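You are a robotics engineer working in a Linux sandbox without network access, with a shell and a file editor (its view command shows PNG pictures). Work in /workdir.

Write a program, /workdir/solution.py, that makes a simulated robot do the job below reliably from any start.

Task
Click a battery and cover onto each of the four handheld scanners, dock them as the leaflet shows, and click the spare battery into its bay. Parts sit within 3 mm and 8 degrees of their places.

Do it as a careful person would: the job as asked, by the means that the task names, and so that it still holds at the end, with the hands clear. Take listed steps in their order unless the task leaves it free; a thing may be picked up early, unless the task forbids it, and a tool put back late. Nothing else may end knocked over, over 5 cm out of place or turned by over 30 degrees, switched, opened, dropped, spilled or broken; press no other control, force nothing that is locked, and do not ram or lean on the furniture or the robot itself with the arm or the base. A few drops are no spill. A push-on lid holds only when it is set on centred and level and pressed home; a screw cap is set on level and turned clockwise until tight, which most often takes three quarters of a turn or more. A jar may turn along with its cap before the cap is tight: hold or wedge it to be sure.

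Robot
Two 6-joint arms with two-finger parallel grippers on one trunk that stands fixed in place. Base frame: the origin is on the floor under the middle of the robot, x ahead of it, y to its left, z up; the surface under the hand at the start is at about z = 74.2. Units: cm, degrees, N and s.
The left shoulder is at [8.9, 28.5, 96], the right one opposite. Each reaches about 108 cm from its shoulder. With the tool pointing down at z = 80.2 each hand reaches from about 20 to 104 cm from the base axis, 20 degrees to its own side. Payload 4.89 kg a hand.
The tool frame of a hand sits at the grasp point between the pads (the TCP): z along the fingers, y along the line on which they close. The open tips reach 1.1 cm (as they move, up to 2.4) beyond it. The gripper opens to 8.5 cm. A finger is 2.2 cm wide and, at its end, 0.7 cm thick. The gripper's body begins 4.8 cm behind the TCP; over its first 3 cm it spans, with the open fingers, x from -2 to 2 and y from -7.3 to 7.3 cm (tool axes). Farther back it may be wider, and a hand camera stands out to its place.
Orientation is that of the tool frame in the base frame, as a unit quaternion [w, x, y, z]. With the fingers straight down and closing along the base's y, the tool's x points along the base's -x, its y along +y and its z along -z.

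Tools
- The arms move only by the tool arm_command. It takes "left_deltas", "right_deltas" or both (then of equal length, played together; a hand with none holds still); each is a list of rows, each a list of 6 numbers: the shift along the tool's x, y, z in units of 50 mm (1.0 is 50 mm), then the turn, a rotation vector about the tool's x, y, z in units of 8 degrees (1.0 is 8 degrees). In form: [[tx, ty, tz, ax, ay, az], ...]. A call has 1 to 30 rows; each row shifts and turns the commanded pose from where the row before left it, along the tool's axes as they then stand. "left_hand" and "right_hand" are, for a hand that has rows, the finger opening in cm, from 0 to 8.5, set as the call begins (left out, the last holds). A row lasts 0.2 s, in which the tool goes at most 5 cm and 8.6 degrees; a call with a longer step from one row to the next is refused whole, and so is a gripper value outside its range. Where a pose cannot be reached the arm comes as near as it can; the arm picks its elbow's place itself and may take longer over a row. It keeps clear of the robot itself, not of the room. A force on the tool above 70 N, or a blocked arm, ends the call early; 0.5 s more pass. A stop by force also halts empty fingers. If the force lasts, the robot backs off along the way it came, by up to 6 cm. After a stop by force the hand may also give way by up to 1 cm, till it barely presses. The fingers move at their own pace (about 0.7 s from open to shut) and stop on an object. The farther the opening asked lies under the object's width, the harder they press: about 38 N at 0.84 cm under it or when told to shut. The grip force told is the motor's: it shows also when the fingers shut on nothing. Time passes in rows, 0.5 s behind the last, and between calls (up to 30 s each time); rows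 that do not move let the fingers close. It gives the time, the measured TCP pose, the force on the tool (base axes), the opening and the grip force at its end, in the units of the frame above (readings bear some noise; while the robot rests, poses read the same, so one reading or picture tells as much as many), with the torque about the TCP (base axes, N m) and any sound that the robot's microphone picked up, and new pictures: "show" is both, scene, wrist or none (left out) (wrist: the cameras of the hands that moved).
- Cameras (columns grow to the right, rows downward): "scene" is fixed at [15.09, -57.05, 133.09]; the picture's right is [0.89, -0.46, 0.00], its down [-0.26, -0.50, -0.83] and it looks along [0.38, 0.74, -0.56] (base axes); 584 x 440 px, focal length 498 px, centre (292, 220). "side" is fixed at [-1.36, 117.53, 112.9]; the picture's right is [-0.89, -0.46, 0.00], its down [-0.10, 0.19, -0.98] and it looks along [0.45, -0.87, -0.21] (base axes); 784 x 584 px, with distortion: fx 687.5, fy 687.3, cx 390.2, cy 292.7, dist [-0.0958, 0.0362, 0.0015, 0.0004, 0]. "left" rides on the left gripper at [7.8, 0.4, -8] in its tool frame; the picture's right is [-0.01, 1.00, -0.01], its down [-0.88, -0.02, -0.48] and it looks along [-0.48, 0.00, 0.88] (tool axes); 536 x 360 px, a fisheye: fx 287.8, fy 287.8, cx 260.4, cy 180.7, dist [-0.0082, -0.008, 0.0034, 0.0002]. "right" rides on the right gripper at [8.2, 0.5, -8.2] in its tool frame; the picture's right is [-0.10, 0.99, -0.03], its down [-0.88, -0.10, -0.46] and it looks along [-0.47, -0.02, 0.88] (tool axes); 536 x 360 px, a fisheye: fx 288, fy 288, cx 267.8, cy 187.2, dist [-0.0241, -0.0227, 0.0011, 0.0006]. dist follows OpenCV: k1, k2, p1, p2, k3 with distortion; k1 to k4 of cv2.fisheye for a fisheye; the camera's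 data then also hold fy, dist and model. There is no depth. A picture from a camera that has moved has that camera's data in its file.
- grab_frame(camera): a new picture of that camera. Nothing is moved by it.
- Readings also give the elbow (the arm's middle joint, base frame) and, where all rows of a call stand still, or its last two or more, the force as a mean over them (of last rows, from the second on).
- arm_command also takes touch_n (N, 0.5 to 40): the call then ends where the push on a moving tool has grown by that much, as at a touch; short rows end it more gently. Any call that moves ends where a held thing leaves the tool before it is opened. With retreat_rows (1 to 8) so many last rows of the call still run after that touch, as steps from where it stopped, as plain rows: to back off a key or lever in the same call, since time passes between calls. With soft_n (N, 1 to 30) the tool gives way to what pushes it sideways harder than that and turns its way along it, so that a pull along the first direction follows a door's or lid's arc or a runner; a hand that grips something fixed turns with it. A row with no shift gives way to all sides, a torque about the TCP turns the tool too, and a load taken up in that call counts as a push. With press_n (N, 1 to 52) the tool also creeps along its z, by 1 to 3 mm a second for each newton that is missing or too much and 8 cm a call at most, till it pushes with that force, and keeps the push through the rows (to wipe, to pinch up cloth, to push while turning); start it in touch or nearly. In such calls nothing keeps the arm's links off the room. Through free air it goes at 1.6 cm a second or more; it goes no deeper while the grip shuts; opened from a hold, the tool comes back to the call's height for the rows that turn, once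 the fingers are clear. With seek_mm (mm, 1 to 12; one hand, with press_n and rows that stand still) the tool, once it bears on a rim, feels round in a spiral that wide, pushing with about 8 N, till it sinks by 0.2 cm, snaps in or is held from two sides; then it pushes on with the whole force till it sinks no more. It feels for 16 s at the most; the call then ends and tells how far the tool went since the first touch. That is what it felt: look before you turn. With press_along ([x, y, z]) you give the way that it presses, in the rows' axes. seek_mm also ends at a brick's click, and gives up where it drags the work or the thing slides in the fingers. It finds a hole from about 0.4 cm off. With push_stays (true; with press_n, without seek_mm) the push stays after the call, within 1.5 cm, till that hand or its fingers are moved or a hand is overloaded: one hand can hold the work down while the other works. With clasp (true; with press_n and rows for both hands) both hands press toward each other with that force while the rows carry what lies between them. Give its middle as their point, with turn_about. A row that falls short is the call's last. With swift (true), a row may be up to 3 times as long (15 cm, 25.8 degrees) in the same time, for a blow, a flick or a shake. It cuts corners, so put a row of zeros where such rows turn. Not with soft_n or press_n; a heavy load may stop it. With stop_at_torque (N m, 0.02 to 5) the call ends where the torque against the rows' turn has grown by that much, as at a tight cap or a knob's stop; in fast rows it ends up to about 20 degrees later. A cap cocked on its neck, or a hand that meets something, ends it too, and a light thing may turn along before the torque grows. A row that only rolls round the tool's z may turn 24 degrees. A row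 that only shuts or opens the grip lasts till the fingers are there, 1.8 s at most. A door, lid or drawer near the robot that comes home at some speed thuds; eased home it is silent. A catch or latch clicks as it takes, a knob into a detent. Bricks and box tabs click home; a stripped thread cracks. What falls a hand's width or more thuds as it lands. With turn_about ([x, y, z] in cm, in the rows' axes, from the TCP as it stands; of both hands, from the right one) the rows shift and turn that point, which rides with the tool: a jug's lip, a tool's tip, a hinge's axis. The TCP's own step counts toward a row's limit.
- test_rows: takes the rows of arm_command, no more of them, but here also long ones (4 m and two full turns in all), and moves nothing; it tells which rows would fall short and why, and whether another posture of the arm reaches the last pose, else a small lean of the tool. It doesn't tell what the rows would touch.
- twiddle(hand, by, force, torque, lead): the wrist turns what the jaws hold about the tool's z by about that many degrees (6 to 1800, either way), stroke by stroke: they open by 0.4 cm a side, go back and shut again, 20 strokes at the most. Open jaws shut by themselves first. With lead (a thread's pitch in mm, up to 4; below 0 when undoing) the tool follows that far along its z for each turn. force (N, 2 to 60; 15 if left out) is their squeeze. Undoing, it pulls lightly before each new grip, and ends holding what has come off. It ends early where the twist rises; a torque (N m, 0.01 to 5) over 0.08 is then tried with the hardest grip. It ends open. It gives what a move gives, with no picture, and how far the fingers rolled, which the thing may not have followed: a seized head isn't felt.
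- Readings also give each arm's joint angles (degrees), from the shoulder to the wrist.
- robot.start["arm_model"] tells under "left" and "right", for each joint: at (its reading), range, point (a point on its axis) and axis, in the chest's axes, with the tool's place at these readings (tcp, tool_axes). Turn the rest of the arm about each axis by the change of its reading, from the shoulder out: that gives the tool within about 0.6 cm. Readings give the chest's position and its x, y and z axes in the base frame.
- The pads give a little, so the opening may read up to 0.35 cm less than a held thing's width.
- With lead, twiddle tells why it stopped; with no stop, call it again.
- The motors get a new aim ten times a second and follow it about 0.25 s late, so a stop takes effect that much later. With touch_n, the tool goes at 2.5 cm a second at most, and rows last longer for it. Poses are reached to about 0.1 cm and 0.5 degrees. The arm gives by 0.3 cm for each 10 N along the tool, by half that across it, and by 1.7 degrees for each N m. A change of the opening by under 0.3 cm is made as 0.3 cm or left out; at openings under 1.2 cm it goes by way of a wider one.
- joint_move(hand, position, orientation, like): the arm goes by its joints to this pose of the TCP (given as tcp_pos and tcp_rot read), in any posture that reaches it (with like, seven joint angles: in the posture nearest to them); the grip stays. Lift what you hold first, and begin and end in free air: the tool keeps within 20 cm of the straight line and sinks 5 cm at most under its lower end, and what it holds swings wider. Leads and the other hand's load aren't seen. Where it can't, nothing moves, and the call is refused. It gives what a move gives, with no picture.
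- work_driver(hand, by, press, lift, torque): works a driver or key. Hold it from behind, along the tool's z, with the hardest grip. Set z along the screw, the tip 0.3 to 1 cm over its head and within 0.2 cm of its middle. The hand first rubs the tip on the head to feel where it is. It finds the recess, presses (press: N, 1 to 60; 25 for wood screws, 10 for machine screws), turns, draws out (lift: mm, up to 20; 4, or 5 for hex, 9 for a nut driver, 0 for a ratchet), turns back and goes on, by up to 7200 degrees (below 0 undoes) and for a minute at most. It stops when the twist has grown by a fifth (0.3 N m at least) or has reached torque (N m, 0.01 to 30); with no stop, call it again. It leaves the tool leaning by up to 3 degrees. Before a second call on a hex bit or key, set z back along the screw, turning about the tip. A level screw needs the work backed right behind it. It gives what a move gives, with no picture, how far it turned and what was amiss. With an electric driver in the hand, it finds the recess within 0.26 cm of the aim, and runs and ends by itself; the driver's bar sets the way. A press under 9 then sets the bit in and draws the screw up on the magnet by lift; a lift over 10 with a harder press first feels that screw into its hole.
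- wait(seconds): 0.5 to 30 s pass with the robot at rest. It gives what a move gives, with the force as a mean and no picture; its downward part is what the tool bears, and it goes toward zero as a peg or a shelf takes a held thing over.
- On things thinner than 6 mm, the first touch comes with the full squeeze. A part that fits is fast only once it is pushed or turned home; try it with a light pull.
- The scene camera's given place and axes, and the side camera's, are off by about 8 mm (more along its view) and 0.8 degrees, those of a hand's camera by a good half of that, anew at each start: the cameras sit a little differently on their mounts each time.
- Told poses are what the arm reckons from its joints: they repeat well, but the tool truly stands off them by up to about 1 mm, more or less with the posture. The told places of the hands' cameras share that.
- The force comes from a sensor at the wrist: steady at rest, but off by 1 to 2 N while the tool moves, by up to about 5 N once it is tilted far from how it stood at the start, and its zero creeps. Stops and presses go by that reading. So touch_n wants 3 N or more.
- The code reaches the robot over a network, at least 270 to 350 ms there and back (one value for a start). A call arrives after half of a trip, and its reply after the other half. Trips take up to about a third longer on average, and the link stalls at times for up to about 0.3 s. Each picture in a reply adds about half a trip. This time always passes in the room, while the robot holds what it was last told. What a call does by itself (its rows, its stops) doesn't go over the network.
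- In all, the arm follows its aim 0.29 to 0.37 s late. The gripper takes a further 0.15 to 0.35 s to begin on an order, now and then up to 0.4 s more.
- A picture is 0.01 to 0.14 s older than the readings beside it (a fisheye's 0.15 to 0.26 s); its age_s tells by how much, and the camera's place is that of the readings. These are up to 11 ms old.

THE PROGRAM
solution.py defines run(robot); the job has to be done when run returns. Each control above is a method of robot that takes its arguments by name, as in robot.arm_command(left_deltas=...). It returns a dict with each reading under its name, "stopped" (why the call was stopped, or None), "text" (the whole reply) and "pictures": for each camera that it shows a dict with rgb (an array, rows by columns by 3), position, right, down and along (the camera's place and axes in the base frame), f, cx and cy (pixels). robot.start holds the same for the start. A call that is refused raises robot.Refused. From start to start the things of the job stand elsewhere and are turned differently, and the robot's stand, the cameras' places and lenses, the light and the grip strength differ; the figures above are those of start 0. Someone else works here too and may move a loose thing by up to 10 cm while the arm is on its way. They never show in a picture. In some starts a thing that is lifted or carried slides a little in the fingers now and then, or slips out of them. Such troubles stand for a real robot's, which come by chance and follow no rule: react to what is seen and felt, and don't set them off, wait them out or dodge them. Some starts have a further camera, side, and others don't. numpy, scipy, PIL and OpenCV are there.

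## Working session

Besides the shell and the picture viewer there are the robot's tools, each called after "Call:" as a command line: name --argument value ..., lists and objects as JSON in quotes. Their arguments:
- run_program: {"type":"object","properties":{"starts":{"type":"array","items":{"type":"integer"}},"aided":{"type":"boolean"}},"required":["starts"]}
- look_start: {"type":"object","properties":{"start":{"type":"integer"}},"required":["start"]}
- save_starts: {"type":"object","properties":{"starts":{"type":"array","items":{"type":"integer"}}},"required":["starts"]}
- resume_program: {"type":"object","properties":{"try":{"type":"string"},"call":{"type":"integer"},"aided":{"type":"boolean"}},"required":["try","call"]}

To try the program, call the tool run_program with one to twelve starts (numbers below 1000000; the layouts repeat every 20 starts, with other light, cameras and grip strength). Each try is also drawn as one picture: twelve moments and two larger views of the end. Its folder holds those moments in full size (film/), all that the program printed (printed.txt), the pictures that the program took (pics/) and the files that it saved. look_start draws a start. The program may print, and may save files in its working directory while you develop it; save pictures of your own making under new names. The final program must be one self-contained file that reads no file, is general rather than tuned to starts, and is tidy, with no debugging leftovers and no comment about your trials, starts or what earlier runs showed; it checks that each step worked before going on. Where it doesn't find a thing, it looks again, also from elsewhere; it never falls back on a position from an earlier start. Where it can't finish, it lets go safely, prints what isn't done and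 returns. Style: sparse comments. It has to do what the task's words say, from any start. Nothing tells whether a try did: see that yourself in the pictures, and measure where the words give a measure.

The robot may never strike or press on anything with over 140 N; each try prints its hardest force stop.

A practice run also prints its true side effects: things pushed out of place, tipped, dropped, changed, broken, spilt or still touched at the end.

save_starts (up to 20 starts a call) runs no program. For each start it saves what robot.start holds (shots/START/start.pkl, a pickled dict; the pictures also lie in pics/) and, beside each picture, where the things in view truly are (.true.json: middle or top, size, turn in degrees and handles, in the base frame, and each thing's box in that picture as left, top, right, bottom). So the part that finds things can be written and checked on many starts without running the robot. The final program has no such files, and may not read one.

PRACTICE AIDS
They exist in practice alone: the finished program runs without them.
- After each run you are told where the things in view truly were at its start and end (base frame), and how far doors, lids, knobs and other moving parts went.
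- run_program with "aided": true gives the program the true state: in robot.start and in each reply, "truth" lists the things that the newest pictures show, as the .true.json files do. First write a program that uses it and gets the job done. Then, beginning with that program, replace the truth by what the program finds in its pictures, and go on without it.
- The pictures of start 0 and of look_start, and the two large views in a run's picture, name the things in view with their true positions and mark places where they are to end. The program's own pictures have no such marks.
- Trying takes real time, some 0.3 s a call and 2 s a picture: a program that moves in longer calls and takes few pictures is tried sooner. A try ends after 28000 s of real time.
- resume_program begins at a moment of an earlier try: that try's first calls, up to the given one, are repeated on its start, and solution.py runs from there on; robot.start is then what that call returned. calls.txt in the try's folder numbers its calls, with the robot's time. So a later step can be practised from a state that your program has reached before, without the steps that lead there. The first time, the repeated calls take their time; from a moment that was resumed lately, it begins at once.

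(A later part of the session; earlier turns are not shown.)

```bash
cd /workdir/dev && wc -l src/* && cat src/0_head.py src/4_arm.py
```

```text
   77 src/0_head.py
  217 src/1_shapes.py
  255 src/2_vision.py
  221 src/3_scene.py
  133 src/3b_trace.py
  293 src/4_arm.py
  634 src/5_job.py
 1830 total
"""Fit a battery and a cover to four scanners, dock them, and stow the spare battery.

Units are cm and degrees; poses are 4 x 4 matrices in the robot's base frame.
"""
import collections
import functools
import itertools

import cv2
import numpy as np
from scipy.optimize import linear_sum_assignment
from scipy.spatial.distance import cdist
from scipy.spatial.transform import Rotation

inv, norm = np.linalg.inv, np.linalg.norm
UP = np.array([0.0, 0.0, 1.0])


class Trouble(Exception):
    """A step did not work out; the job looks again and takes it up anew."""


def frame(x=0.0, y=0.0, z=0.0, yaw=0.0, pitch=0.0, roll=0.0):
    pose = np.eye(4)
    pose[:3, :3] = Rotation.from_euler("ZYX", [yaw, pitch, roll], degrees=True).as_matrix()
    pose[:3, 3] = x, y, z
    return pose


def lifted(pose, by):
    return frame(z=by) @ pose


def twist(step):
    """Pose of a shift (cm) and a rotation vector (rad)."""
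    pose = np.eye(4)
    pose[:3, :3] = cv2.Rodrigues(np.array(step[3:6], float))[0]
    pose[:3, 3] = step[:3]
    return pose


def apply(pose, points):
    return np.asarray(points, float) @ pose[:3, :3].T + pose[:3, 3]


def unit(v):
    return v / (norm(v, axis=-1, keepdims=True) + 1e-12)


def ramp(value, none, full):
    return np.clip((value - none) / (full - none), 0, 1)


def heading(pose):
    return np.degrees(np.arctan2(pose[1, 0], pose[0, 0]))


def turn_between(a, b):
    return np.degrees(cv2.Rodrigues(a[:3, :3].T @ b[:3, :3])[0].ravel())


def askew(a, b):
    """The angle between the lengths of two things, whichever way round they lie."""
    return np.degrees(np.arccos(min(abs(a[:3, 1] @ b[:3, 1]), 1.0)))


def apart(a, b):
    return norm(a[:3, 3] - b[:3, 3])


def cheapest(options):
    """The option with the least cost, which is its first entry."""
    return min(options, key=lambda option: option[0])


DOWN = frame(pitch=180)
NEVER = 1e3


# ---------------------------------------------------------------- the arms

STILL = [[0.0] * 6] * 3
FLOOR = 5.2  # a hand that stays this far over the bench clears all that lies on it


class Grip:
    """A way to hold a thing: the tool's pose in the thing's frame, and the fingers' play before they shut."""

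    def __init__(self, tool, width, play, cost=0.0):
        self.tool, self.width, self.play, self.cost = tool, width, play, cost
        self.opening = min(width + play, 8.5)
        self.free = (1, 2, 3, 0, 5) if abs(tool[0, 1]) > 0.7 else (0, 2, 4, 1, 5)
        self.by_end = tool[1, 2] < -0.8 and tool[1, 3] > 4
        tips = apply(tool, [(x, 0, tip_depth(width)) for x in (-1.1, 1.1)])
        self.from_top = tool[2, 2] < -0.8 and tips[:, 2].min() > 0.1


def top_grips(shape, shifts=(0,), leans=(0, 12, -12, 28, -28), depths=((0.35, 0, 0),)):
    """Grips across the width or the length; a depth is the tips' height, their lead and a cost."""
    yaws = (90, -90) if shape is SCANNER else (90, -90, 0, 180)
    for yaw, shift, lean, (height, lead, cost), play in itertools.product(yaws, shifts, leans, depths, (1.8, 0.9)):
        width, slant = shape.size[0 if yaw % 180 else 1], 1.1 * np.sin(np.radians(lean))
        if shape is BATTERY and yaw % 180 == 0:
            height = max(height, 0.6)  # the bay's corner walls stand under the fingertips
        tips = frame(0, shift, height + abs(slant), yaw) @ DOWN @ frame(lead * slant, pitch=lean)
        cost += 0.3 * abs(shift) + 0.7 * (play < 1) + 1.5 * (yaw % 180 == 0)
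        yield Grip(tips @ frame(z=-tip_depth(width)), width, play, cost)


def all_grips(shape):
    """Grips from every side, for a thing that lies any way up."""
    shifts, most = ((0, -2.2, 1.6, -4.5), 45) if shape is SCANNER else ((0,), 90)
    depths = ((0.35, 1, 0), (0.35, 0, 1.5), (0.7, 0.5, 3), (0.35, -1, 6))[:3 if shape is SCANNER else 4]
    for grip in top_grips(shape, shifts, range(-most, most + 1, 15), depths):
        yield grip
        yield Grip(shape.flipped(pitch=180) @ grip.tool, grip.width, grip.play, grip.cost)


def lean_cost(tool):
    return (np.degrees(np.arccos(np.clip(-tool[2, 2], -1, 1))) / 10) ** 2


GRIPS = {BATTERY: [*top_grips(BATTERY)], COVER: [*top_grips(COVER)], SCANNER: [*top_grips(SCANNER, (0, -2.2, 1.6))]}
END_GRIPS = [Grip(frame(0, 5.8, 0.93, roll=90) @ frame(yaw=-90, pitch=-lean) @ frame(z=-0.4, yaw=yaw), 5.6, 1.0,
                  abs(lean - 12) / 12 + yaw / 60) for yaw in (0, 180) for lean in (12, 0, 26, -14)]
PRODS = [Grip(frame(0, 7.35, 1.88 + max(-lean, 0) / 60, roll=90) @ frame(yaw=-90, pitch=-lean)
              @ frame(-1.1, 0, 1 - tip_depth(0), yaw), 0, 0, abs(lean - 12) / 12 + yaw / 60)
         for yaw in (0, 180) for lean in (12, 0, 26, -14)]


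@functools.lru_cache(maxsize=500)
def outline(opening, shape=None, grip=None):
    """Balls (x, y, z, radius) in the tool frame that make up a gripper, its camera and what it holds."""
    tip, inner = tip_depth(opening), opening / 2
    balls = [(x, s * (inner + t * (0.7 + 0.5 * h)), tip - h, 0) for s, t, h, x in itertools.product(
        (-1, 1), (0, 1), (0, 0.7, 1.5, 2.3, 3.1, 4), (-1.1, -0.4, 0.4, 1.1))]
    span = max(4.4, inner + 1.2)
    balls += [(0, y, z, 2) for y in np.linspace(-span, span, 7) for z in (-6.4, -8.5)]
    balls += [(0, 0, z, 4.2) for z in (-11, -15, -18.5)] + [(8.3, 0, -8.5, 2.8), (5, 0, -11, 2)]
    balls += [(-4.7, y, z, 1) for y in (-1, 1) for z in (-9, -11.5, -14)]
    for centre, half in shape.blocks if shape else ():
        points = centre + half * list(itertools.product((-1, 0, 1), np.linspace(-1, 1, 7), (-1, 1)))
        balls += [(*p, 0) for p in apply(inv(grip.tool), points)]
    return np.array(balls)


@functools.lru_cache(maxsize=500)
def compatible(grip, other):
    """Whether two hands can hold the same thing by these grips."""
    points, radii = outline(8)[:, :3], outline(8)[:, 3]
    return (cdist(apply(grip.tool, points), apply(other.tool, points)) - radii - radii[:, None]).min() > 0.8


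def underside(poses, balls):
    """The height of an outline's lowest point at each pose, with some room to spare under its bulky parts."""
    return (poses[..., 2, :3] @ balls[:, :3].T - 1.4 * balls[:, 3]).min(-1) + poses[..., 2, 3]


LEANS = np.array([DOWN @ frame(pitch=lean) for lean in range(-32, 62)])


def laying(shape, grip):
    """The cost of putting a held thing down, and the tool's pose for it over a spot at the origin.

    It is cheapest to leave it the right way up; on its side it is half way there.
    """
    poses = LEANS @ inv(grip.tool) @ shape.middle
    low = np.minimum(underside(LEANS, outline(grip.width, shape, grip)), underside(LEANS, outline(grip.width)) - 0.15)
    upright = poses[:, 2, 2]
    axis = np.where(abs(upright) > 0.5, 2, abs(poses[:, 2, :2]).argmax(1))
    fall = np.maximum(poses[:, 2, 3] - low - shape.size[axis] / 2, 0)
    sideways = 25 + 8 * axis + 60 * fall + 100 * abs(upright) + NEVER * (shape.kind is SCANNER)
    costs = np.where(axis == 2, 50 * (upright < 0) + 8 * fall, sideways)
    k = np.argmin(costs)
    return costs[k], frame(*-poses[k, :2, 3], -low[k]) @ LEANS[k]


class Space:
    """What a hand has to keep clear of."""

    def __init__(self, scene, *without, extra=(), balls=None, floor=-1.0):
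        self.ground, self.floor, self.balls = scene.ground, scene.bench + floor, balls
        placed = scene.placed(*without, *(t for t in scene.things if t.held)) + list(extra)
        self.solids = Solids(placed + self.ground.fixtures) if self.ground else None

    def clearance(self, balls):
        """The least clearance of each set of balls."""
        points, radii = balls[..., :3].reshape(-1, 3), balls[..., 3].ravel()
        gap = points[:, 2] - self.floor - 1.5 * (radii > 0)
        if self.ground:
            gap = np.minimum(gap, np.minimum(self.solids.distance(points), self.ground.distance(points)))
        if self.balls is not None:
            gap = np.minimum(gap, (cdist(points, self.balls[:, :3]) - self.balls[:, 3]).min(1))
        return (gap - radii).reshape(balls.shape[:-1]).min(-1)


class Hand:
    """One arm: where it reaches, how it moves, and what it holds."""

    def __init__(self, robot, name):
        self.robot, self.name, self.side = robot, name, 1 if name == "left" else -1
        self.base = np.add(robot.start["chest position"], robot.start["arm_model"][name]["point"][0])
        self.park = frame(42, 55 * self.side, 108) @ DOWN
        self.mount_error = np.zeros(6)
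        self.load = self.grip = None
        self.clicked, self.fumbles = False, 0
        self.read(robot.start)
        self.camera = inv(self.pose) @ camera_pose(robot.start["pictures"][name])

    def read(self, reply):
        w, x, y, z = reply[self.name + "_tcp_rot"]
        self.pose = frame(*reply[self.name + "_tcp_pos"])
        self.pose[:3, :3] = Rotation.from_quat([x, y, z, w]).as_matrix()
        self.opening = reply[self.name + "_opening"]
        self.force = np.array(reply.get(self.name + "_mean force", reply[self.name + "_wrist_force"]))
        self.listen(reply)
        if self.load:
            self.load.pose = self.pose @ inv(self.grip.tool)

    def listen(self, reply):
        """A part snaps as it latches, and pops if it comes loose again."""
        sounds = str(reply.get("heard"))
        if "snap" in sounds or "pop" in sounds:
            self.clicked = sounds.rfind("snap") > sounds.rfind("pop")

    def hold(self, thing, grip):
        self.load, self.grip, thing.held = thing, grip, True
        thing.pose = self.pose @ inv(grip.tool)

    def forget_load(self):
        self.load.held, self.fumbles = False, 0
        self.load = self.grip = None

    def wrist(self, position, axis):
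        """The wrist's three joints behind a tool, the tool's x at zero roll, and the normal of the arm's plane."""
        last = position - 24.2 * axis
        dx, dy, _ = np.moveaxis(last - self.base, -1, 0)
        azimuth = np.arctan2(dy, dx) + self.side * np.arcsin(np.minimum(13.4 / np.hypot(dx, dy), 1))
        normal = np.stack([np.sin(azimuth), -np.cos(azimuth), 0 * azimuth], -1)
        link = unit(np.cross(normal, axis))
        return np.stack([last - 10 * link - 12.7 * self.side * normal, last - 10 * link, last], -2), -link, normal

    def roll(self, poses):
        rest = self.wrist(poses[..., :3, 3], poses[..., :3, 2])[1]
        return np.arctan2(-(rest * poses[..., :3, 1]).sum(-1), (rest * poses[..., :3, 0]).sum(-1))

    def leeway(self, poses):
        """How far (about cm) poses lie within the arm's reach; below zero they lie outside."""
        joints, _, normal = self.wrist(poses[..., :3, 3], poses[..., :3, 2])
        stretch = norm(joints[..., 0, :] - self.base, axis=-1)
        aligned = abs((normal * poses[..., :3, 2]).sum(-1))
        turn = np.degrees(abs(self.roll(poses)))
        return np.min([81.3 - stretch, stretch - 24, (174 - turn) / 6, (0.95 - aligned) * 30], 0)

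    def balls(self, poses, local):
        """The balls of an outline and of the wrist, at each of the poses."""
        points = np.einsum("pij,nj->pni", poses[:, :3, :3], local[:, :3]) + poses[:, None, :3, 3]
        points = np.concatenate([points, self.wrist(poses[:, :3, 3], poses[:, :3, 2])[0]], 1)
        return np.dstack([points, np.broadcast_to(np.r_[local[:, 3], 6.5, 6.5, 6.5], points.shape[:2])])

    def outline(self, opening=None):
        return outline(max(self.opening, opening or 0), self.load and self.load.shape, self.grip)

    def line(self, a, b, step):
        """Poses from a (left out) to b, at most `step` cm apart, that keep the last joint within its range."""
        first, last = self.roll(a), self.roll(b)
        turn = np.degrees(abs(last - first) + norm(a[:3, 2] - b[:3, 2]))
        count = int(max(apart(a, b) / step, turn / 7.5)) + 1
        while True:
            t = np.linspace(0, 1, count + 1)[:, None]
            poses = np.tile(np.eye(4), (count + 1, 1, 1))
            position, axis = a[:3, 3] * (1 - t) + b[:3, 3] * t, unit(a[:3, 2] * (1 - t) + b[:3, 2] * t)
            rest, roll = self.wrist(position, axis)[1], first * (1 - t) + last * t
            x = rest * np.cos(roll) + np.cross(axis, rest) * np.sin(roll)
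            poses[:, :3] = np.stack([x, np.cross(axis, x), axis, position], -1)
            cosines = ((poses[1:, :3, :3] * poses[:-1, :3, :3]).sum((1, 2)) - 1) / 2
            if cosines.min() > np.cos(np.radians(8.3)) or count > 200:
                return list(poses[1:])
            count += 1 + count // 8

    def raised(self, pose, z):
        pose = frame(z=max(z - pose[2, 3], 0)) @ pose
        inward = frame(*1.5 * unit((self.base - pose[:3, 3]) * (1, 1, 0)))
        for _ in range(12):
            if self.leeway(pose) < 0.8:
                pose = inward @ pose
        return pose

    def route(self, goal, space, opening=None):
        """The corners of the shortest of a few plain ways to a pose that keeps clear of everything."""
        start, local = self.pose, self.outline(opening)
        heights = space.floor + np.array([12, 20, 29])
        exits = [[]] + [[self.raised(start, z)] for z in heights] + [[start @ frame(z=-10)]]
        entries = [[]] + [[self.raised(goal, z)] for z in heights]
        entries += [[frame(10 * np.cos(a), 10 * np.sin(a), 1) @ goal] for a in np.arange(8) * np.pi / 4]
        home = [frame(48, 25 * self.side, heights[-1] + 2) @ DOWN]
        ways = [[start, *a, *via, *b, goal] for via in ([], home) for a in exits for b in entries]
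        ends = space.clearance(self.balls(np.array([start, goal]), local)) - 0.15
        best = (-1.0, None)
        for way in sorted(ways, key=lambda w: sum(apart(a, b) + 2 for a, b in zip(w, w[1:]))):
            poses = np.array([p for a, b in zip(way, way[1:]) for p in self.line(a, b, 2.0)])
            if self.leeway(poses).min() < min(self.leeway(start), 0.0):
                continue
            gone = norm(poses[:, None, :3, 3] - [start[:3, 3], goal[:3, 3]], axis=-1)
            wanted = np.minimum((ends + 0.1 * gone).min(1), 1.6)
            spare = (space.clearance(self.balls(poses, local)) - wanted).min()
            if spare >= 0:
                return way[1:]
            best = max(best, (spare, way[1:]), key=lambda b: b[0])
        if best[1] is None:
            raise Trouble(f"the {self.name} hand finds no clear way")
        return best[1]

    def send(self, rows, **how):
        """Play rows; tells whether a touch ended them. A blow or the loss of the load is a Trouble."""
        for k in range(0, len(rows), 30):
            try:
                reply = self.robot.arm_command(**{self.name + "_deltas": rows[k:k + 30]}, **how)
            except self.robot.Refused as refusal:
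                raise Trouble(str(refusal))
            self.read(reply)
            if self.load and self.opening < self.grip.width - 0.6:
                thing = self.load
                self.forget_load()
                thing.lost = thing.astray = True
                raise Trouble(f"the {thing.shape.name} slipped out of the {self.name} hand")
            if reply["stopped"]:
                if "touch_n" in how and "as much as was asked" in reply["stopped"]:
                    return True
                raise Trouble(reply["stopped"])
        return False

    def move(self, *corners, opening=None, step=4.0, touch=None, press=None):
        """Go through poses in straight lines, halting briefly at each."""
        if self.leeway(corners[-1]) < min(self.leeway(self.pose), 0.0):
            raise Trouble(f"out of the {self.name} arm's reach")
        poses = [self.pose]
        for corner in corners:
            poses += self.line(poses[-1], corner, step) + [corner]
        rows = [[*map(float, np.r_[(inv(a) @ b)[:3, 3] / 5, turn_between(a, b) / 8])] for a, b in zip(poses, poses[1:])]
        how = {self.name + "_hand": opening, "touch_n": touch, "press_n": press}
        return self.send(rows, **{key: float(value) for key, value in how.items() if value is not None})

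    def fingers(self, opening):
        self.send(STILL, **{self.name + "_hand": float(opening)})

    def nudge(self, shift):
        self.send([[*map(float, shift @ self.pose[:3, :3] / 15), 0.0, 0.0, 0.0]] * 3 + STILL)

    def push(self, lowest):
        """From a touch, press down ever harder until a click, giving way to side forces; then ease off."""
        rest, aim = self.force, self.pose[:3, 3].copy()
        for _ in range(9):
            felt = self.force - rest
            more = min(13, 61 - norm(felt))
            if self.clicked or more < 3 or self.pose[2, 3] < lowest:
                break
            shift = np.r_[0.024 * felt[:2], -0.036 * more]
            aim += shift
            self.nudge(shift)
        self.nudge(self.pose[:3, 3] - aim)

    def look(self):
        reply = self.robot.grab_frame(camera=self.name)
        picture = reply["pictures"][self.name]
        self.listen(reply)
        self.pose = camera_pose(picture) @ inv(self.camera)
        if self.load:
            self.load.pose = self.pose @ inv(self.grip.tool)
        return View(picture, self, self.pose, self.opening)
```

```bash
cd /workdir/dev && sed -n 1,420p src/5_job.py
```

```text
# ---------------------------------------------------------------- the job

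STANDOFF = 6.0
HOVER = 3.8
FLIPS = (frame(), frame(yaw=180))
FITTED = {SCANNER: LOADED, LOADED: COVERED, DOCK: STOCKED}
TAKES = {SCANNER: BATTERY, LOADED: COVER, DOCK: BATTERY}
SETBACKS = (Trouble, ValueError, IndexError)  # the last two arise where a picture shows nothing of use


def bay(target):
    return target.pose @ (SPARE_BAY if target.shape is DOCK else SCANNER_BAY)


def handing(grip, dockings, pocket=None):
    """The cheapest of the other hand's dockings that can follow on a grip, if possible into this pocket."""
    return cheapest((cost + NEVER * (not compatible(grip, end_grip)) + 100 * (pocket not in (None, k)), k, end_grip)
                    for cost, k, end_grip in dockings)


def vantage(point, distance, yaw, pitch, loaded=False):
    """The tool pose from which its camera sees a point past the fingers and what they hold."""
    off_axis = np.radians(8 if loaded else 22)
    behind = frame(distance * np.sin(off_axis) - 8, 0, 8 - distance * np.cos(off_axis))
    return frame(*point, yaw) @ DOWN @ frame(pitch=pitch) @ behind


class Job:
    def __init__(self, robot):
        self.hands = [Hand(robot, "left"), Hand(robot, "right")]
        self.middle = np.mean([hand.pose[1, 3] for hand in self.hands])
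        self.scene = Scene()
        self.surveyed = False
        self.rounds = 0

    # getting about

    def other(self, hand):
        return self.hands[hand is self.hands[0]]

    def airspace(self, hand):
        other = self.other(hand)
        return Space(self.scene, balls=other.balls(other.pose[None], other.outline())[0], floor=FLOOR - 1.6)

    def travel(self, hand, goal, opening=None, alone=True):
        other = self.other(hand)
        if alone and apart(other.pose, other.park) > 2:
            self.travel(other, other.park, alone=False)
        hand.move(*hand.route(goal, self.airspace(hand), opening), opening=opening)

    def strain(self, hand, poses, local, space, margin=0.0):
        """The cost of working at some poses: it grows near the end of the reach and near other things."""
        poses = np.array(poses)
        leeway = hand.leeway(poses).min()
        if leeway < 0.7:
            return NEVER
        clearance = space.clearance(hand.balls(poses, local)).min() - margin
        return NEVER if clearance < -0.2 else max(0, 3 - leeway) + 8 * max(0, 0.7 - clearance)

    def back_off(self, hand):
        if self.airspace(hand).clearance(hand.balls(hand.pose[None], hand.outline()))[0] < 0.5:
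            away = lifted(hand.pose, 5) if hand.load else hand.pose @ frame(z=-STANDOFF)
            hand.move(hand.raised(away, 0))

    # looking

    def glance(self, point, distance, angles, hands=None):
        """A view of a point, from the first of the (turn, pitch) angles that a hand can take."""
        hands = hands or [hand for hand in self.hands if hand.load] or self.hands
        space = Space(self.scene, floor=FLOOR - 1.6)
        for (turn, pitch), hand in itertools.product(angles, sorted(hands, key=lambda h: norm(point - h.base))):
            bearing = np.degrees(np.arctan2(*(point - hand.base)[1::-1])) + 12 * hand.side
            pose = vantage(point, distance, bearing + turn, pitch, hand.load)
            opening = None if hand.load else 8.5
            if self.strain(hand, [pose], hand.outline(opening), space, margin=1.5) < NEVER:
                self.travel(hand, pose, opening)
                return [hand.look()]
        return []

    def inspect(self, point, distance, turn=0):
        return self.glance(point, distance, [(turn + t, p) for p in (15, 0, -15) for t in (0, 70, -70, 140)])

    def circle(self, point, distance):
        """A view of a point from above, and slanting ones from three sides."""
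        views = self.inspect(point, distance) or self.inspect(point, distance + 9)
        for turn in (-120, 0, 120):
            angles = [(turn + t, -12) for t in (0, 30, -30)] + [(turn + t, 50) for t in (180, 150, 210)]
            views += self.glance(point, distance, angles) or self.glance(point, distance + 9, angles)
        return views

    def overview(self):
        """Pictures of the whole bench, each time from somewhere else."""
        x, spread = ((70, 0), (60, 7), (76, -6))[self.rounds % 3]
        self.rounds += 1
        views = []
        for hand in self.hands:
            for y in (35 + spread, 13 + spread):
                pose = vantage((x, self.middle + hand.side * y, self.scene.bench), 43.3, 90 * hand.side, 15)
                self.travel(hand, hand.raised(pose, 0))
                views.append(hand.look())
        return views

    def survey(self):
        """Find all the things, map the bench and calibrate the hands' cameras."""
        scene = self.scene = Scene()
        views, close = [], []
        while scene.lacks(SCANNER) or scene.lacks(BATTERY):
            if len(views) == 12:
                raise Trouble("four scanners and five batteries are not all in sight")
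            views += self.overview()
            for shape in (SCANNER, BATTERY):
                scene.discover(views[-4:], shape)
        for hand in self.hands[::-1]:
            for turn, pitch in ((0, 25), (-100, 0), (100, 0), (0, -15)):
                angles = [(turn * share, pitch - less) for share in (1, 0.7) for less in (0, 10, 20)]
                close += self.glance(scene.centre + (3, 8 * hand.side, 0), 29, angles, [hand])
        calibrate(views + close, scene)
        scene.discover(views + close, DOCK)
        calibrate(views + close, scene)
        if scene.lacks(DOCK) or not scene.confirm(scene.dock, close):
            raise Trouble("the dock is not in sight")
        for _ in range(3):
            scene.ground = Ground(views, scene)
            self.find_covers(views[-4:])
            if not scene.lacks(COVER):
                scene.ground, self.surveyed = Ground(views, scene), True
                return
            views += self.overview()
        raise Trouble("not all four covers are in sight")

    def find_covers(self, views):
        """Covers are as dark as tape, crate and shadows, so a doubtful one gets a closer look."""
        scene, tried = self.scene, []
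        for merit, pose in scene.search(views, COVER):
            if not scene.lacks(COVER):
                break
            if not scene.has_room(COVER, pose) or any(apart(pose, other) < 3 for other in tried):
                continue
            tried.append(pose)
            if merit < 0.75:
                found = scene.search(self.inspect(pose[:3, 3], 21), COVER, pose[:2, 3], 8)
                merit, pose = found[0] if found else (0, None)
            if merit > 0.5:
                scene.things.append(Thing(COVER, pose))

    def locate(self, thing, view):
        """Refit a thing that is about to be touched; tells how far it is from where it was thought to be."""
        before = thing.pose
        if not self.scene.confirm(thing, [view]) and not self.scene.find(thing, [view], 13):
            thing.lost = True
            raise Trouble(f"a {thing.shape.name} is no longer in its place")
        return apart(before, thing.pose) + norm(turn_between(before, thing.pose)) / 8

    def hunt(self, thing):
        """Look for a lost thing round its last place, then all over the bench."""
        scene, point, tried = self.scene, np.r_[thing.pose[:2, 3], self.scene.bench], []
        for turn, radius in ((0, 22), (80, 22), (-80, 22), (None, None)):
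            views = self.inspect(point, 32 + abs(turn) / 12, turn) if radius else self.overview()
            scene.review(views)
            if not thing.astray and scene.find(thing, views, radius):
                return
            for lead in leads(views, scene, thing, radius)[:2] if thing is not scene.dock else ():
                if all(norm(lead - other) > 4 for other in tried):
                    tried.append(lead)
                    close = self.circle(lead, 18 + thing.shape.size[1] / 2)
                    scene.review(close)
                    if close and trace(close, scene, thing, lead):
                        return
        raise Trouble(f"a {thing.shape.name} is nowhere to be seen")

    def check_grip(self, hand, view):
        """See how the load really sits in the fingers."""
        thing, grip = hand.load, hand.grip
        placed = self.scene.blockers(thing, thing.shape, thing.pose)
        pose, support, _ = best_fit([view], thing.shape, thing.pose, grip.free, ((0.4, 4), (1.5, 20)), placed)
        if support < 0.55:
            raise Trouble(f"cannot make out how the {thing.shape.name} sits in the {hand.name} hand")
        hand.hold(thing, Grip(inv(pose) @ hand.pose, grip.width, grip.play))

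    # weighing the ways to do a step

    def pick_cost(self, hand, thing, grip, space):
        tool = thing.pose @ grip.tool
        poses = [tool, tool @ frame(z=-STANDOFF / 2), tool @ frame(z=-STANDOFF), lifted(tool, STANDOFF)]
        return (grip.cost + self.strain(hand, poses, outline(grip.opening), space) + 0.02 * apart(tool, hand.park)
                + 2 * sum(apart(tool, other) < 0.5 and norm(turn_between(tool, other)) < 10 for other in thing.tried))

    def pick_costs(self, thing, extra=()):
        space = Space(self.scene, thing, extra=extra)
        return {(hand, grip): lean_cost(grip.tool) + self.pick_cost(hand, thing, grip, space)
                for hand, grip in itertools.product(self.hands, GRIPS[thing.shape.kind])}

    def seat_cost(self, hand, shape, grip, seat, space):
        tool = seat @ grip.tool
        return self.strain(hand, [tool, lifted(tool, HOVER + 0.7)], outline(grip.width + 1, shape, grip), space)

    def bay_cost(self, hand, shape, grip, target, space):
        return cheapest((self.seat_cost(hand, shape, grip, bay(target) @ flip, space), flip) for flip in FLIPS)

    def ghosts(self):
        """The scanners as they will stand in the dock."""
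        return [(self.scene.dock.pose @ seat, COVERED.blocks) for seat in DOCKED]

    def pairings(self, kind, targets):
        """For each target a part, with the hand and grip for it, such that the whole costs least."""
        parts, table = self.scene.all(kind), {}
        picks = {(part, late): self.pick_costs(part, self.ghosts() if late else ())
                 for part in parts for late in {target.shape is DOCK for target in targets}}
        for target in targets:
            late = target.shape is DOCK
            space = Space(self.scene, target, extra=self.ghosts() if late else ())
            seats = {(hand, grip): self.bay_cost(hand, kind, grip, target, space)[0]
                     for hand, grip in itertools.product(self.hands, GRIPS[kind])}
            for part in parts:
                cost, hand, grip = cheapest((picks[part, late][way] + seats[way], *way) for way in seats)
                cost = min(cost, NEVER) + 0.03 * apart(part.pose, target.pose)
                awkward = target if min(seats.values()) >= NEVER else part
                table[part, target] = (cost, part, target, hand, grip, awkward)
        rows, columns = linear_sum_assignment([[table[part, target][0] for target in targets] for part in parts])
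        return [table[parts[row], targets[column]] for row, column in zip(rows, columns)]

    def dockings(self, hand, grips):
        """What it costs the hand to dock a scanner, as (cost, pocket, grip) for all free pockets."""
        scene = self.scene
        space, taken = Space(scene, scene.dock, *(t for t in scene.things if t.astray)), {t.pocket for t in scene.things}
        return [(grip.cost + self.seat_cost(hand, COVERED, grip, scene.dock.pose @ seat, space), k, grip)
                for grip in grips for k, seat in enumerate(DOCKED) if k not in taken]

    def meeting(self, giver, grip, end_grip):
        """The cost and the pose of a scanner in the air where one hand can pass it to the other."""
        taker, scene = self.other(giver), self.scene
        a, b = grip.tool[:3, 2], end_grip.tool[:3, 2]
        basis = np.eye(4)
        basis[:3, :3] = unit(a - b), np.cross(unit(a + b), unit(a - b)), unit(a + b)
        along = apply(inv(scene.ground.front), scene.dock.pose[:3, 3])[0]
        space, options = Space(scene, floor=FLOOR - 1.6), []
        held, empty = outline(grip.width, COVERED, grip), outline(8)
        for aside, depth, height, swing in itertools.product((0, -12, 12, -24, 24), (15, 10), (11.5, 16), (0, -20, 20)):
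            point = apply(scene.ground.front, (along + aside, depth, height))
            pose = frame(*point, swing - 90 * giver.side, roll=180) @ basis
            give, take = pose @ grip.tool, pose @ end_grip.tool
            cost = abs(aside) / 12 + (15 - depth) / 3 + (height - 11.5) / 2 + abs(swing) / 20
            cost += self.strain(giver, [give, give @ frame(z=-8)], held, space, margin=1.0)
            cost += self.strain(taker, [take, take @ frame(z=-8)], empty, space, margin=1.0)
            options.append((cost, pose))
            if cost < 0.5:
                break
        return cheapest(options)

    # the steps

    def close_on(self, hand, thing, grip):
        """From the standoff, slide the open fingers round a thing and shut them."""
        tool = thing.pose @ grip.tool
        standoff = tool @ frame(z=-STANDOFF)
        thing.tried.append(tool)
        hand.move(standoff)
        if not hand.move(tool, touch=6) or (thing.astray and apart(hand.pose, tool) < 0.6):
            hand.fingers(0)
            if abs(hand.opening - grip.width) < 0.4:
                thing.misses = 0
                return
            hand.fingers(grip.opening)
        hand.move(standoff)
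        thing.lost = not thing.held
        thing.misses += 1
        thing.astray = thing.lost and (thing.astray or thing.misses > 1)
        raise Trouble(f"the {hand.name} hand missed the {thing.shape.name}")

    def pick(self, hand, thing, grip):
        if thing.misses > 2:
            return self.drag(thing)
        self.travel(hand, thing.pose @ grip.tool @ frame(z=-STANDOFF), grip.opening)
        if not thing.astray and self.locate(thing, hand.look()) > 1.2:
            return
        self.close_on(hand, thing, grip)
        hand.hold(thing, grip)
        thing.pressed = thing.astray = False
        hand.move(lifted(hand.pose, STANDOFF), step=2.0)

    def let_go(self, hand, rise):
        opening = hand.grip.width + 1
        hand.forget_load()
        hand.fingers(min(opening, 8.5))
        hand.move(lifted(hand.pose, rise), step=2.0)

    def set_down(self, hand):
        """Lay the load on a free spot of the bench that both arms reach well, and no earlier try was made at."""
        scene, thing, grip = self.scene, hand.load, hand.grip
        ground, space = scene.ground, Space(scene)
        awkward, tool = laying(thing.shape, grip)
        points = ground.grid[::3, ::3].reshape(-1, 3)
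        points = points[ground.at(ground.room, points) > 4]
        points = points[space.solids.distance(points) > 3.5]
        reach = np.max([norm(points - h.base, axis=1) for h in self.hands], 0)
        rim = apply(tool @ inv(grip.tool), thing.shape.skin(2.5)[0])
        options = []
        for k, yaw in itertools.product(np.argsort(reach)[:500], range(0, 360, 30)):
            spot = frame(*points[k], yaw)
            around = apply(spot, rim)
            room = min(space.solids.distance(around).min(), ground.at(ground.room, around).min())
            if room > 1.5 and len(options) < 600:
                cost = self.seat_cost(hand, thing.shape, grip, spot @ tool @ inv(grip.tool), space)
                if cost < NEVER:
                    cost += 3 * sum(apart(spot, other) < 5 for other in thing.tried)
                    options.append((cost + 0.15 * max(reach[k], 78) + 2 * max(0, 4 - room), spot @ tool))
        if not options:
            raise Trouble(f"no free spot for the {thing.shape.name}")
        tool = cheapest(options)[1]
        self.travel(hand, lifted(tool, STANDOFF))
        if not hand.move(lifted(tool, 0.6), step=1.0, touch=6):
            hand.move(lifted(tool, -1.5), step=0.1, touch=4)
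        thing.lost = thing.astray = awkward > 2 or abs(hand.pose[2, 3] - tool[2, 3]) > 0.35
        self.let_go(hand, STANDOFF)
        thing.pose = frame(*thing.pose[:2, 3], scene.bench, heading(thing.pose))

    def retrieve(self, thing):
        """Pick up a thing that lies askew, on its side or upside down, by the grip that gets it furthest."""
        space, shape, options = Space(self.scene, thing), thing.shape, []
        dockings = {hand: self.dockings(hand, END_GRIPS) if shape is COVERED else [] for hand in self.hands}
        body = Solids([(thing.pose, shape.blocks)])
        for grip in [*all_grips(shape.kind), *END_GRIPS * (shape is COVERED)]:
            tool, balls = thing.pose @ grip.tool, outline(grip.opening)
            if (tool[2, 2] > -0.45 or min(underside(tool, balls), underside(tool, outline(grip.width))) < self.scene.bench + 0.15
                    or (body.distance(apply(tool, balls[:, :3])) - balls[:, 3]).min() < 0.3):
                continue
            for hand in self.hands:
                onward = [laying(shape, grip)[0] + 4 * (shape is COVERED or not grip.from_top)]
                if shape is COVERED:
                    onward += [handing(grip, dockings[self.other(hand)])[0]]
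                    onward += [cost for cost, _, end_grip in dockings[hand] if end_grip is grip]
                options.append((min(onward) + 0.15 * lean_cost(tool) + self.pick_cost(hand, thing, grip, space), hand, grip))
        cost, hand, grip = cheapest(options + [(NEVER, None, None)])
        if cost >= NEVER:
            return self.drag(thing)
        self.pick(hand, thing, grip)

    def drag(self, thing):
        """Work a thing that no hand can grip toward open bench: a fingertip draws it by its top, or tips it flat."""
        scene, shape, space = self.scene, thing.shape, Space(self.scene, thing)
        skin, middle = apply(thing.pose, shape.skin(1.2)[0]), apply(thing.pose, shape.middle[:3, 3])
        top = middle + 10 * UP * (1 - Solids([(thing.pose, shape.blocks)]).entries(middle + 10 * UP, middle[None]).min())
        on_edge, contact = abs(thing.pose[2, 2]) < 0.4, min(space.solids.distance(skin).min(), 0) - 0.2
        options = []
        for yaw, length in itertools.product(range(0, 360, 20), (3, 5, 8)):
            way = frame(yaw=yaw)[:3, 0]
            footprint = (skin + length * way) * (1, 1, 0) + (scene.bench + 0.8) * UP
            room = np.minimum(space.solids.distance(footprint), scene.ground.at(scene.ground.room, footprint))
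            rub = contact - min(space.solids.distance(skin + t * way).min() for t in range(length + 1))
            cost = (10 * np.mean(np.maximum(3 - room, 0) ** 2) + 30 * max(rub, 0) + 0.2 * abs(length - 5)
                    + on_edge * (6 * way @ thing.pose[:3, 2] + length))
            start = top - on_edge * ((((middle - skin) @ way).max() + 1.8) * way + 0.7 * UP)
            for hand, turn in itertools.product(self.hands, range(0, 360, 90)):
                tool = frame(*start, yaw + turn) @ DOWN @ frame(z=-tip_depth(0))
                end = frame(*(top - start + length * way)[:2]) @ tool
                effort = self.strain(hand, [lifted(tool, HOVER), tool, end], outline(0), space)
                again = sum(apart(end, other) < 2 for other in thing.tried)
                if effort < NEVER:
                    options.append((cost + effort + 5 * again + 0.02 * apart(tool, hand.park), hand, tool, end))
        thing.misses = 0
        if not options:
            thing.lost = thing.astray = True
            raise Trouble(f"no hand gets at the {shape.name} as it lies")
        _, hand, tool, end = cheapest(options)
        self.travel(hand, lifted(tool, HOVER), 0.0)
        thing.lost = thing.astray = True
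        thing.tried += [tool, end]
        if on_edge and not hand.move(tool, touch=4):
            hand.move(end, touch=10)
        elif not on_edge and hand.move(lifted(tool, -0.8), step=0.4, touch=4):
            hand.move(end @ inv(tool) @ hand.pose, step=0.5, press=6)
        hand.move(hand.raised(hand.pose, tool[2, 3] + HOVER), step=2.0)

    def relocate(self, thing):
        cost, (hand, grip) = cheapest((cost, way) for way, cost in self.pick_costs(thing).items())
        if cost >= NEVER:
            return self.drag(thing)
        self.pick(hand, thing, grip)
        if hand.load:
            self.set_down(hand)

    def fetch(self, kind, targets):
        """Pick up the part for one of the targets."""
        spare = [self.scene.dock] if kind is BATTERY and self.scene.dock not in targets else []
        cost, part, target, hand, grip, awkward = cheapest(
            pairing for pairing in self.pairings(kind, targets + spare) if pairing[2] in targets)
        if cost >= NEVER:
            return self.relocate(awkward)
        self.pick(hand, part, grip)
        if hand.load:
            self.insert(hand, [target])

    def insert(self, hand, targets):
        """Click the part in the hand into the bay of one of the targets."""
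        scene, part = self.scene, hand.load
        cost, flip, target = cheapest((*self.bay_cost(hand, part.shape, hand.grip, t, Space(scene, t)), t)
                                      for t in targets)
        if cost >= NEVER or not hand.grip.from_top:
            return self.set_down(hand)
        self.travel(hand, lifted(bay(target) @ flip @ hand.grip.tool, HOVER))
        view, grip = hand.look(), hand.grip
        self.check_grip(hand, view)
        if self.locate(target, view) > 1.2 or apart(grip.tool, hand.grip.tool) > 1 or not hand.grip.from_top:
            return
        tool = bay(target) @ flip @ hand.grip.tool
        hand.clicked = False
        hand.move(lifted(tool, 1.9 if part.shape is COVER else 1.0), step=1.0, touch=6)
        if hand.move(lifted(tool, -0.6), step=0.3, touch=6) and hand.pose[2, 3] < tool[2, 3] + 0.6:
            hand.push(tool[2, 3] - 0.25)
        if not hand.clicked and abs(hand.pose[2, 3] - tool[2, 3] + 0.1) > 0.35:
            hand.move(lifted(tool, HOVER), step=1.0)
            target.lost = True
            raise Trouble(f"the {part.shape.name} does not go into its bay")
        self.let_go(hand, HOVER)
        part.pose = bay(target)
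        self.conclude(hand, part, target)

    def conclude(self, hand, part, target):
```

```bash
cd /workdir/dev && sed -n '421,$p' src/5_job.py
```

```text
        """Book a part that has clicked, and see that it sits in its place."""
        if hand.clicked:
            self.scene.things.remove(part)
            target.shape = FITTED[target.shape]
        for scanner in self.scene.riders(target):
            scanner.upright, scanner.tried = False, []
        view = hand.look()
        self.locate(target, view)
        if not hand.clicked:
            self.locate(part, view)

    def press_home(self, part, target):
        """Press on a part that lies loose in its bay with shut fingers."""
        space, top = Space(self.scene, part, target), lifted(part.pose, part.shape.size[2])
        options = []
        for hand, yaw, lean in itertools.product(self.hands, range(0, 360, 45), (0, 15, -15)):
            tool = top @ frame(yaw=yaw) @ DOWN @ frame(pitch=lean) @ frame(z=-tip_depth(0))
            cost = self.strain(hand, [tool, lifted(tool, HOVER)], outline(0), space)
            options.append((cost + abs(lean) / 4 + 0.02 * apart(tool, hand.pose), hand, tool))
        cost, hand, tool = cheapest(options)
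        part.pressed = True
        if cost >= NEVER:
            return
        self.travel(hand, lifted(tool, HOVER), 0.0)
        hand.clicked = False
        if hand.move(lifted(tool, -0.6), step=0.4, touch=6):
            hand.push(tool[2, 3] - 0.5)
        hand.move(lifted(tool, HOVER + 2), step=2.0, opening=8.0)
        self.conclude(hand, part, target)

    def fetch_scanner(self, scanners):
        """Pick up the scanner that is hardest to get at once others stand in the dock, and pass it on."""
        dockings = {hand: self.dockings(self.other(hand), END_GRIPS) for hand in self.hands}
        free, table = sorted({k for _, k, _ in dockings[self.hands[0]]}), {}
        for scanner in scanners:
            picks = self.pick_costs(scanner)
            for k in free:
                cost, *way = cheapest((cost + handing(grip, dockings[hand], k)[0], hand, grip)
                                      for (hand, grip), cost in picks.items())
                table[scanner, k] = (min(cost, NEVER), scanner, k, *way)
        rows, columns = linear_sum_assignment([[table[scanner, k][0] for k in free] for scanner in scanners])
        plans = [table[scanners[row], free[column]] for row, column in zip(rows, columns)]

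        def urgency(plan):
            later = self.pick_costs(plan[1], self.ghosts())[plan[3], plan[4]]
            return later - self.pick_costs(plan[1])[plan[3], plan[4]] > 2

        cost, scanner, k, hand, grip = min(plans, key=lambda plan: (not urgency(plan), plan[0]))
        if cost >= NEVER:
            return self.relocate(scanner)
        self.pick(hand, scanner, grip)
        if hand.load:
            self.pass_on(hand, k)

    def pass_on(self, giver, pocket=None):
        """The other hand takes the scanner by its top end, and docks it."""
        taker, scanner = self.other(giver), giver.load
        cost, pocket, end_grip = handing(giver.grip, self.dockings(taker, END_GRIPS), pocket)
        strain, pose = self.meeting(giver, giver.grip, end_grip)
        if cost + strain >= NEVER:
            return self.set_down(giver)
        self.travel(giver, pose @ giver.grip.tool)
        self.travel(taker, scanner.pose @ end_grip.tool @ frame(z=-8), 8.0, alone=False)
        self.check_grip(giver, giver.look())
        self.close_on(taker, scanner, end_grip)
        giver.forget_load()
        taker.hold(scanner, end_grip)
        giver.fingers(8.0)
        giver.move(giver.pose @ frame(z=-8))
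        self.dock(taker, pocket)

    def dock(self, hand, pocket=None):
        scene, scanner = self.scene, hand.load
        cost, pocket = cheapest((cost + 100 * (k != pocket), k) for cost, k, _ in self.dockings(hand, [hand.grip]))
        if cost >= NEVER:
            return self.set_down(hand)
        self.travel(hand, lifted(scene.dock.pose @ DOCKED[pocket] @ hand.grip.tool, HOVER + 0.7))
        view, grip = hand.look(), hand.grip
        self.check_grip(hand, view)
        if self.locate(scene.dock, view) > 1.2 or norm(turn_between(grip.tool, hand.grip.tool)) > 4:
            return
        tool = scene.dock.pose @ DOCKED[pocket] @ frame(z=-0.05) @ hand.grip.tool
        hand.move(lifted(tool, 3.8), step=1.0)
        if not hand.move(lifted(tool, 0.4), step=0.5, touch=8):
            hand.move(lifted(tool, -0.6), step=0.1, touch=4)
        if hand.pose[2, 3] - tool[2, 3] > 0.7:
            hand.move(lifted(tool, HOVER + 0.7), step=1.0)
            raise Trouble("the scanner did not go down into its pocket")
        self.let_go(hand, HOVER + 0.7)
        scanner.pocket, scanner.tried = pocket, []
        scene.put(scene.dock, scene.dock.pose)

    def straighten(self, scanner):
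        """See that a docked scanner stands upright.

        Its battery may tip it against the pocket's back wall. Rocking it forward with a fingertip
        levers its foot up to that wall, where it has no room to lean.
        """
        scene = self.scene

        def at(prod, back, up):
            return scanner.pose @ frame(0, up, back) @ prod.tool

        space = Space(scene, scanner)
        cost, hand, prod = cheapest(
            (prod.cost + 0.02 * apart(scanner.pose, hand.pose)
             + self.strain(hand, [at(prod, 1.7, 2.5), at(prod, -1.5, 0)], outline(0), space), hand, prod)
            for hand in self.hands for prod in PRODS)
        if cost < NEVER:
            self.travel(hand, at(prod, -2, 2.5), 0.0)
        view = hand.look() if cost < NEVER else self.inspect(scanner.pose[:3, 3], 28)[0]
        self.locate(scene.dock, view)
        seat = scanner.pose
        pose, support, _ = fit([view], COVERED, seat, (2, 3, 0, 1, 5), (0.7, 6), scene.blockers(scanner, COVERED, seat))
        if support < 0.5:
            scanner.pocket, scanner.lost, scanner.astray = None, True, True
            raise Trouble("a scanner is not in its pocket")
        scanner.upright = turn_between(seat, pose)[0] < 1.0 or len(scanner.tried) > 2 or cost >= NEVER
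        if not scanner.upright:
            scanner.tried.append(at(prod, 0, 0))
            hand.move(at(prod, 1.7, 2.5))
            if not hand.move(at(prod, 1.7, 0), touch=5):
                hand.move(at(prod, -1.5, 0), step=0.2, touch=4)
                hand.move(at(prod, 0.5, 0), step=0.1)
            hand.move(lifted(hand.pose, 2.5))

    def step(self):
        """Do the next thing; True when nothing is left."""
        scene = self.scene
        if not self.surveyed:
            return self.survey()
        for thing in scene.things:
            if thing.lost:
                return self.hunt(thing)
        hand = next((hand for hand in self.hands if hand.load), None)
        lying = [t for t in scene.all(SCANNER) if t.pocket is None]
        shape = next((s for s in (SCANNER, LOADED, COVERED) if any(t.shape is s for t in lying)), scene.dock.shape)
        targets = [t for t in lying + [scene.dock] if t.shape is shape]
        astray = [t for t in scene.things if t.astray]
        if hand and hand.fumbles < 2 and not astray:
            if hand.load.shape is TAKES.get(shape):
                return self.insert(hand, targets)
            if hand.load.shape is shape is COVERED:
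                return self.dock(hand) if hand.grip.by_end else self.pass_on(hand)
        if hand:
            return self.set_down(hand)
        for part, target in itertools.product(scene.all(TAKES.get(shape)), targets):
            if (apart(part.pose, bay(target)) < 0.4 and askew(part.pose, target.pose) < 6
                    and part.pose[2, 2] > 0.99 and not part.pressed):
                return self.press_home(part, target)
        if astray:
            return self.retrieve(max(astray, key=lambda t: t.pose[2, 3]))
        unchecked = [t for t in scene.all(SCANNER) if not t.upright]
        if unchecked and not lying:
            return self.straighten(min(unchecked, key=lambda t: t.pocket))
        if shape is COVERED:
            cost, spare, *_ = self.pairings(BATTERY, [scene.dock])[0]
            return self.relocate(spare) if cost >= NEVER else self.fetch_scanner(targets)
        return shape is STOCKED or self.fetch(TAKES[shape], targets)

    def undone(self):
        """What is left to do, in words."""
        if not self.surveyed:
            return ["everything"]
        scanners = self.scene.all(SCANNER)
        counts = {"batteries to fit": sum(t.shape is SCANNER for t in scanners),
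                  "covers to fit": sum(t.shape is not COVERED for t in scanners),
                  "scanners to dock": sum(t.pocket is None for t in scanners),
                  "scanners to check in the dock": sum(not t.upright for t in scanners),
                  "spare battery to stow": int(self.scene.dock.shape is DOCK)}
        return [f"{count} {what}" for what, count in counts.items() if count]

    def work(self):
        """Take step after step until the job is done, or no longer gets on."""
        attempts = collections.Counter()
        while attempts[str(self.undone())] < 40:
            attempts[str(self.undone())] += 1
            try:
                if self.step():
                    return
            except SETBACKS as trouble:
                print(trouble)
                attempts[str(self.undone())] += 2
                for hand in self.hands:
                    hand.fumbles += bool(hand.load)
                    self.attempt(self.back_off, hand)

    def attempt(self, action, *arguments):
        try:
            action(*arguments)
        except SETBACKS as trouble:
            print(trouble)

    def leave_below(self, hand):
        """Lower the load onto whatever is under it, and let go if that bears it."""
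        if hand.move(lifted(hand.pose, self.scene.bench + 1 - hand.pose[2, 3]), touch=5):
            self.let_go(hand, STANDOFF)

    def withdraw(self):
        """Put down whatever is still held, and bring both hands clear."""
        for hand in self.hands:
            if hand.load:
                self.attempt(self.set_down, hand)
            if hand.load:
                self.attempt(self.leave_below, hand)
        for hand in self.hands:
            self.attempt(self.travel, hand, hand.park, None, False)


def run(robot):
    job = Job(robot)
    job.work()
    job.withdraw()
    print("not done: " + ", ".join(job.undone()) if job.undone() else "done")
```

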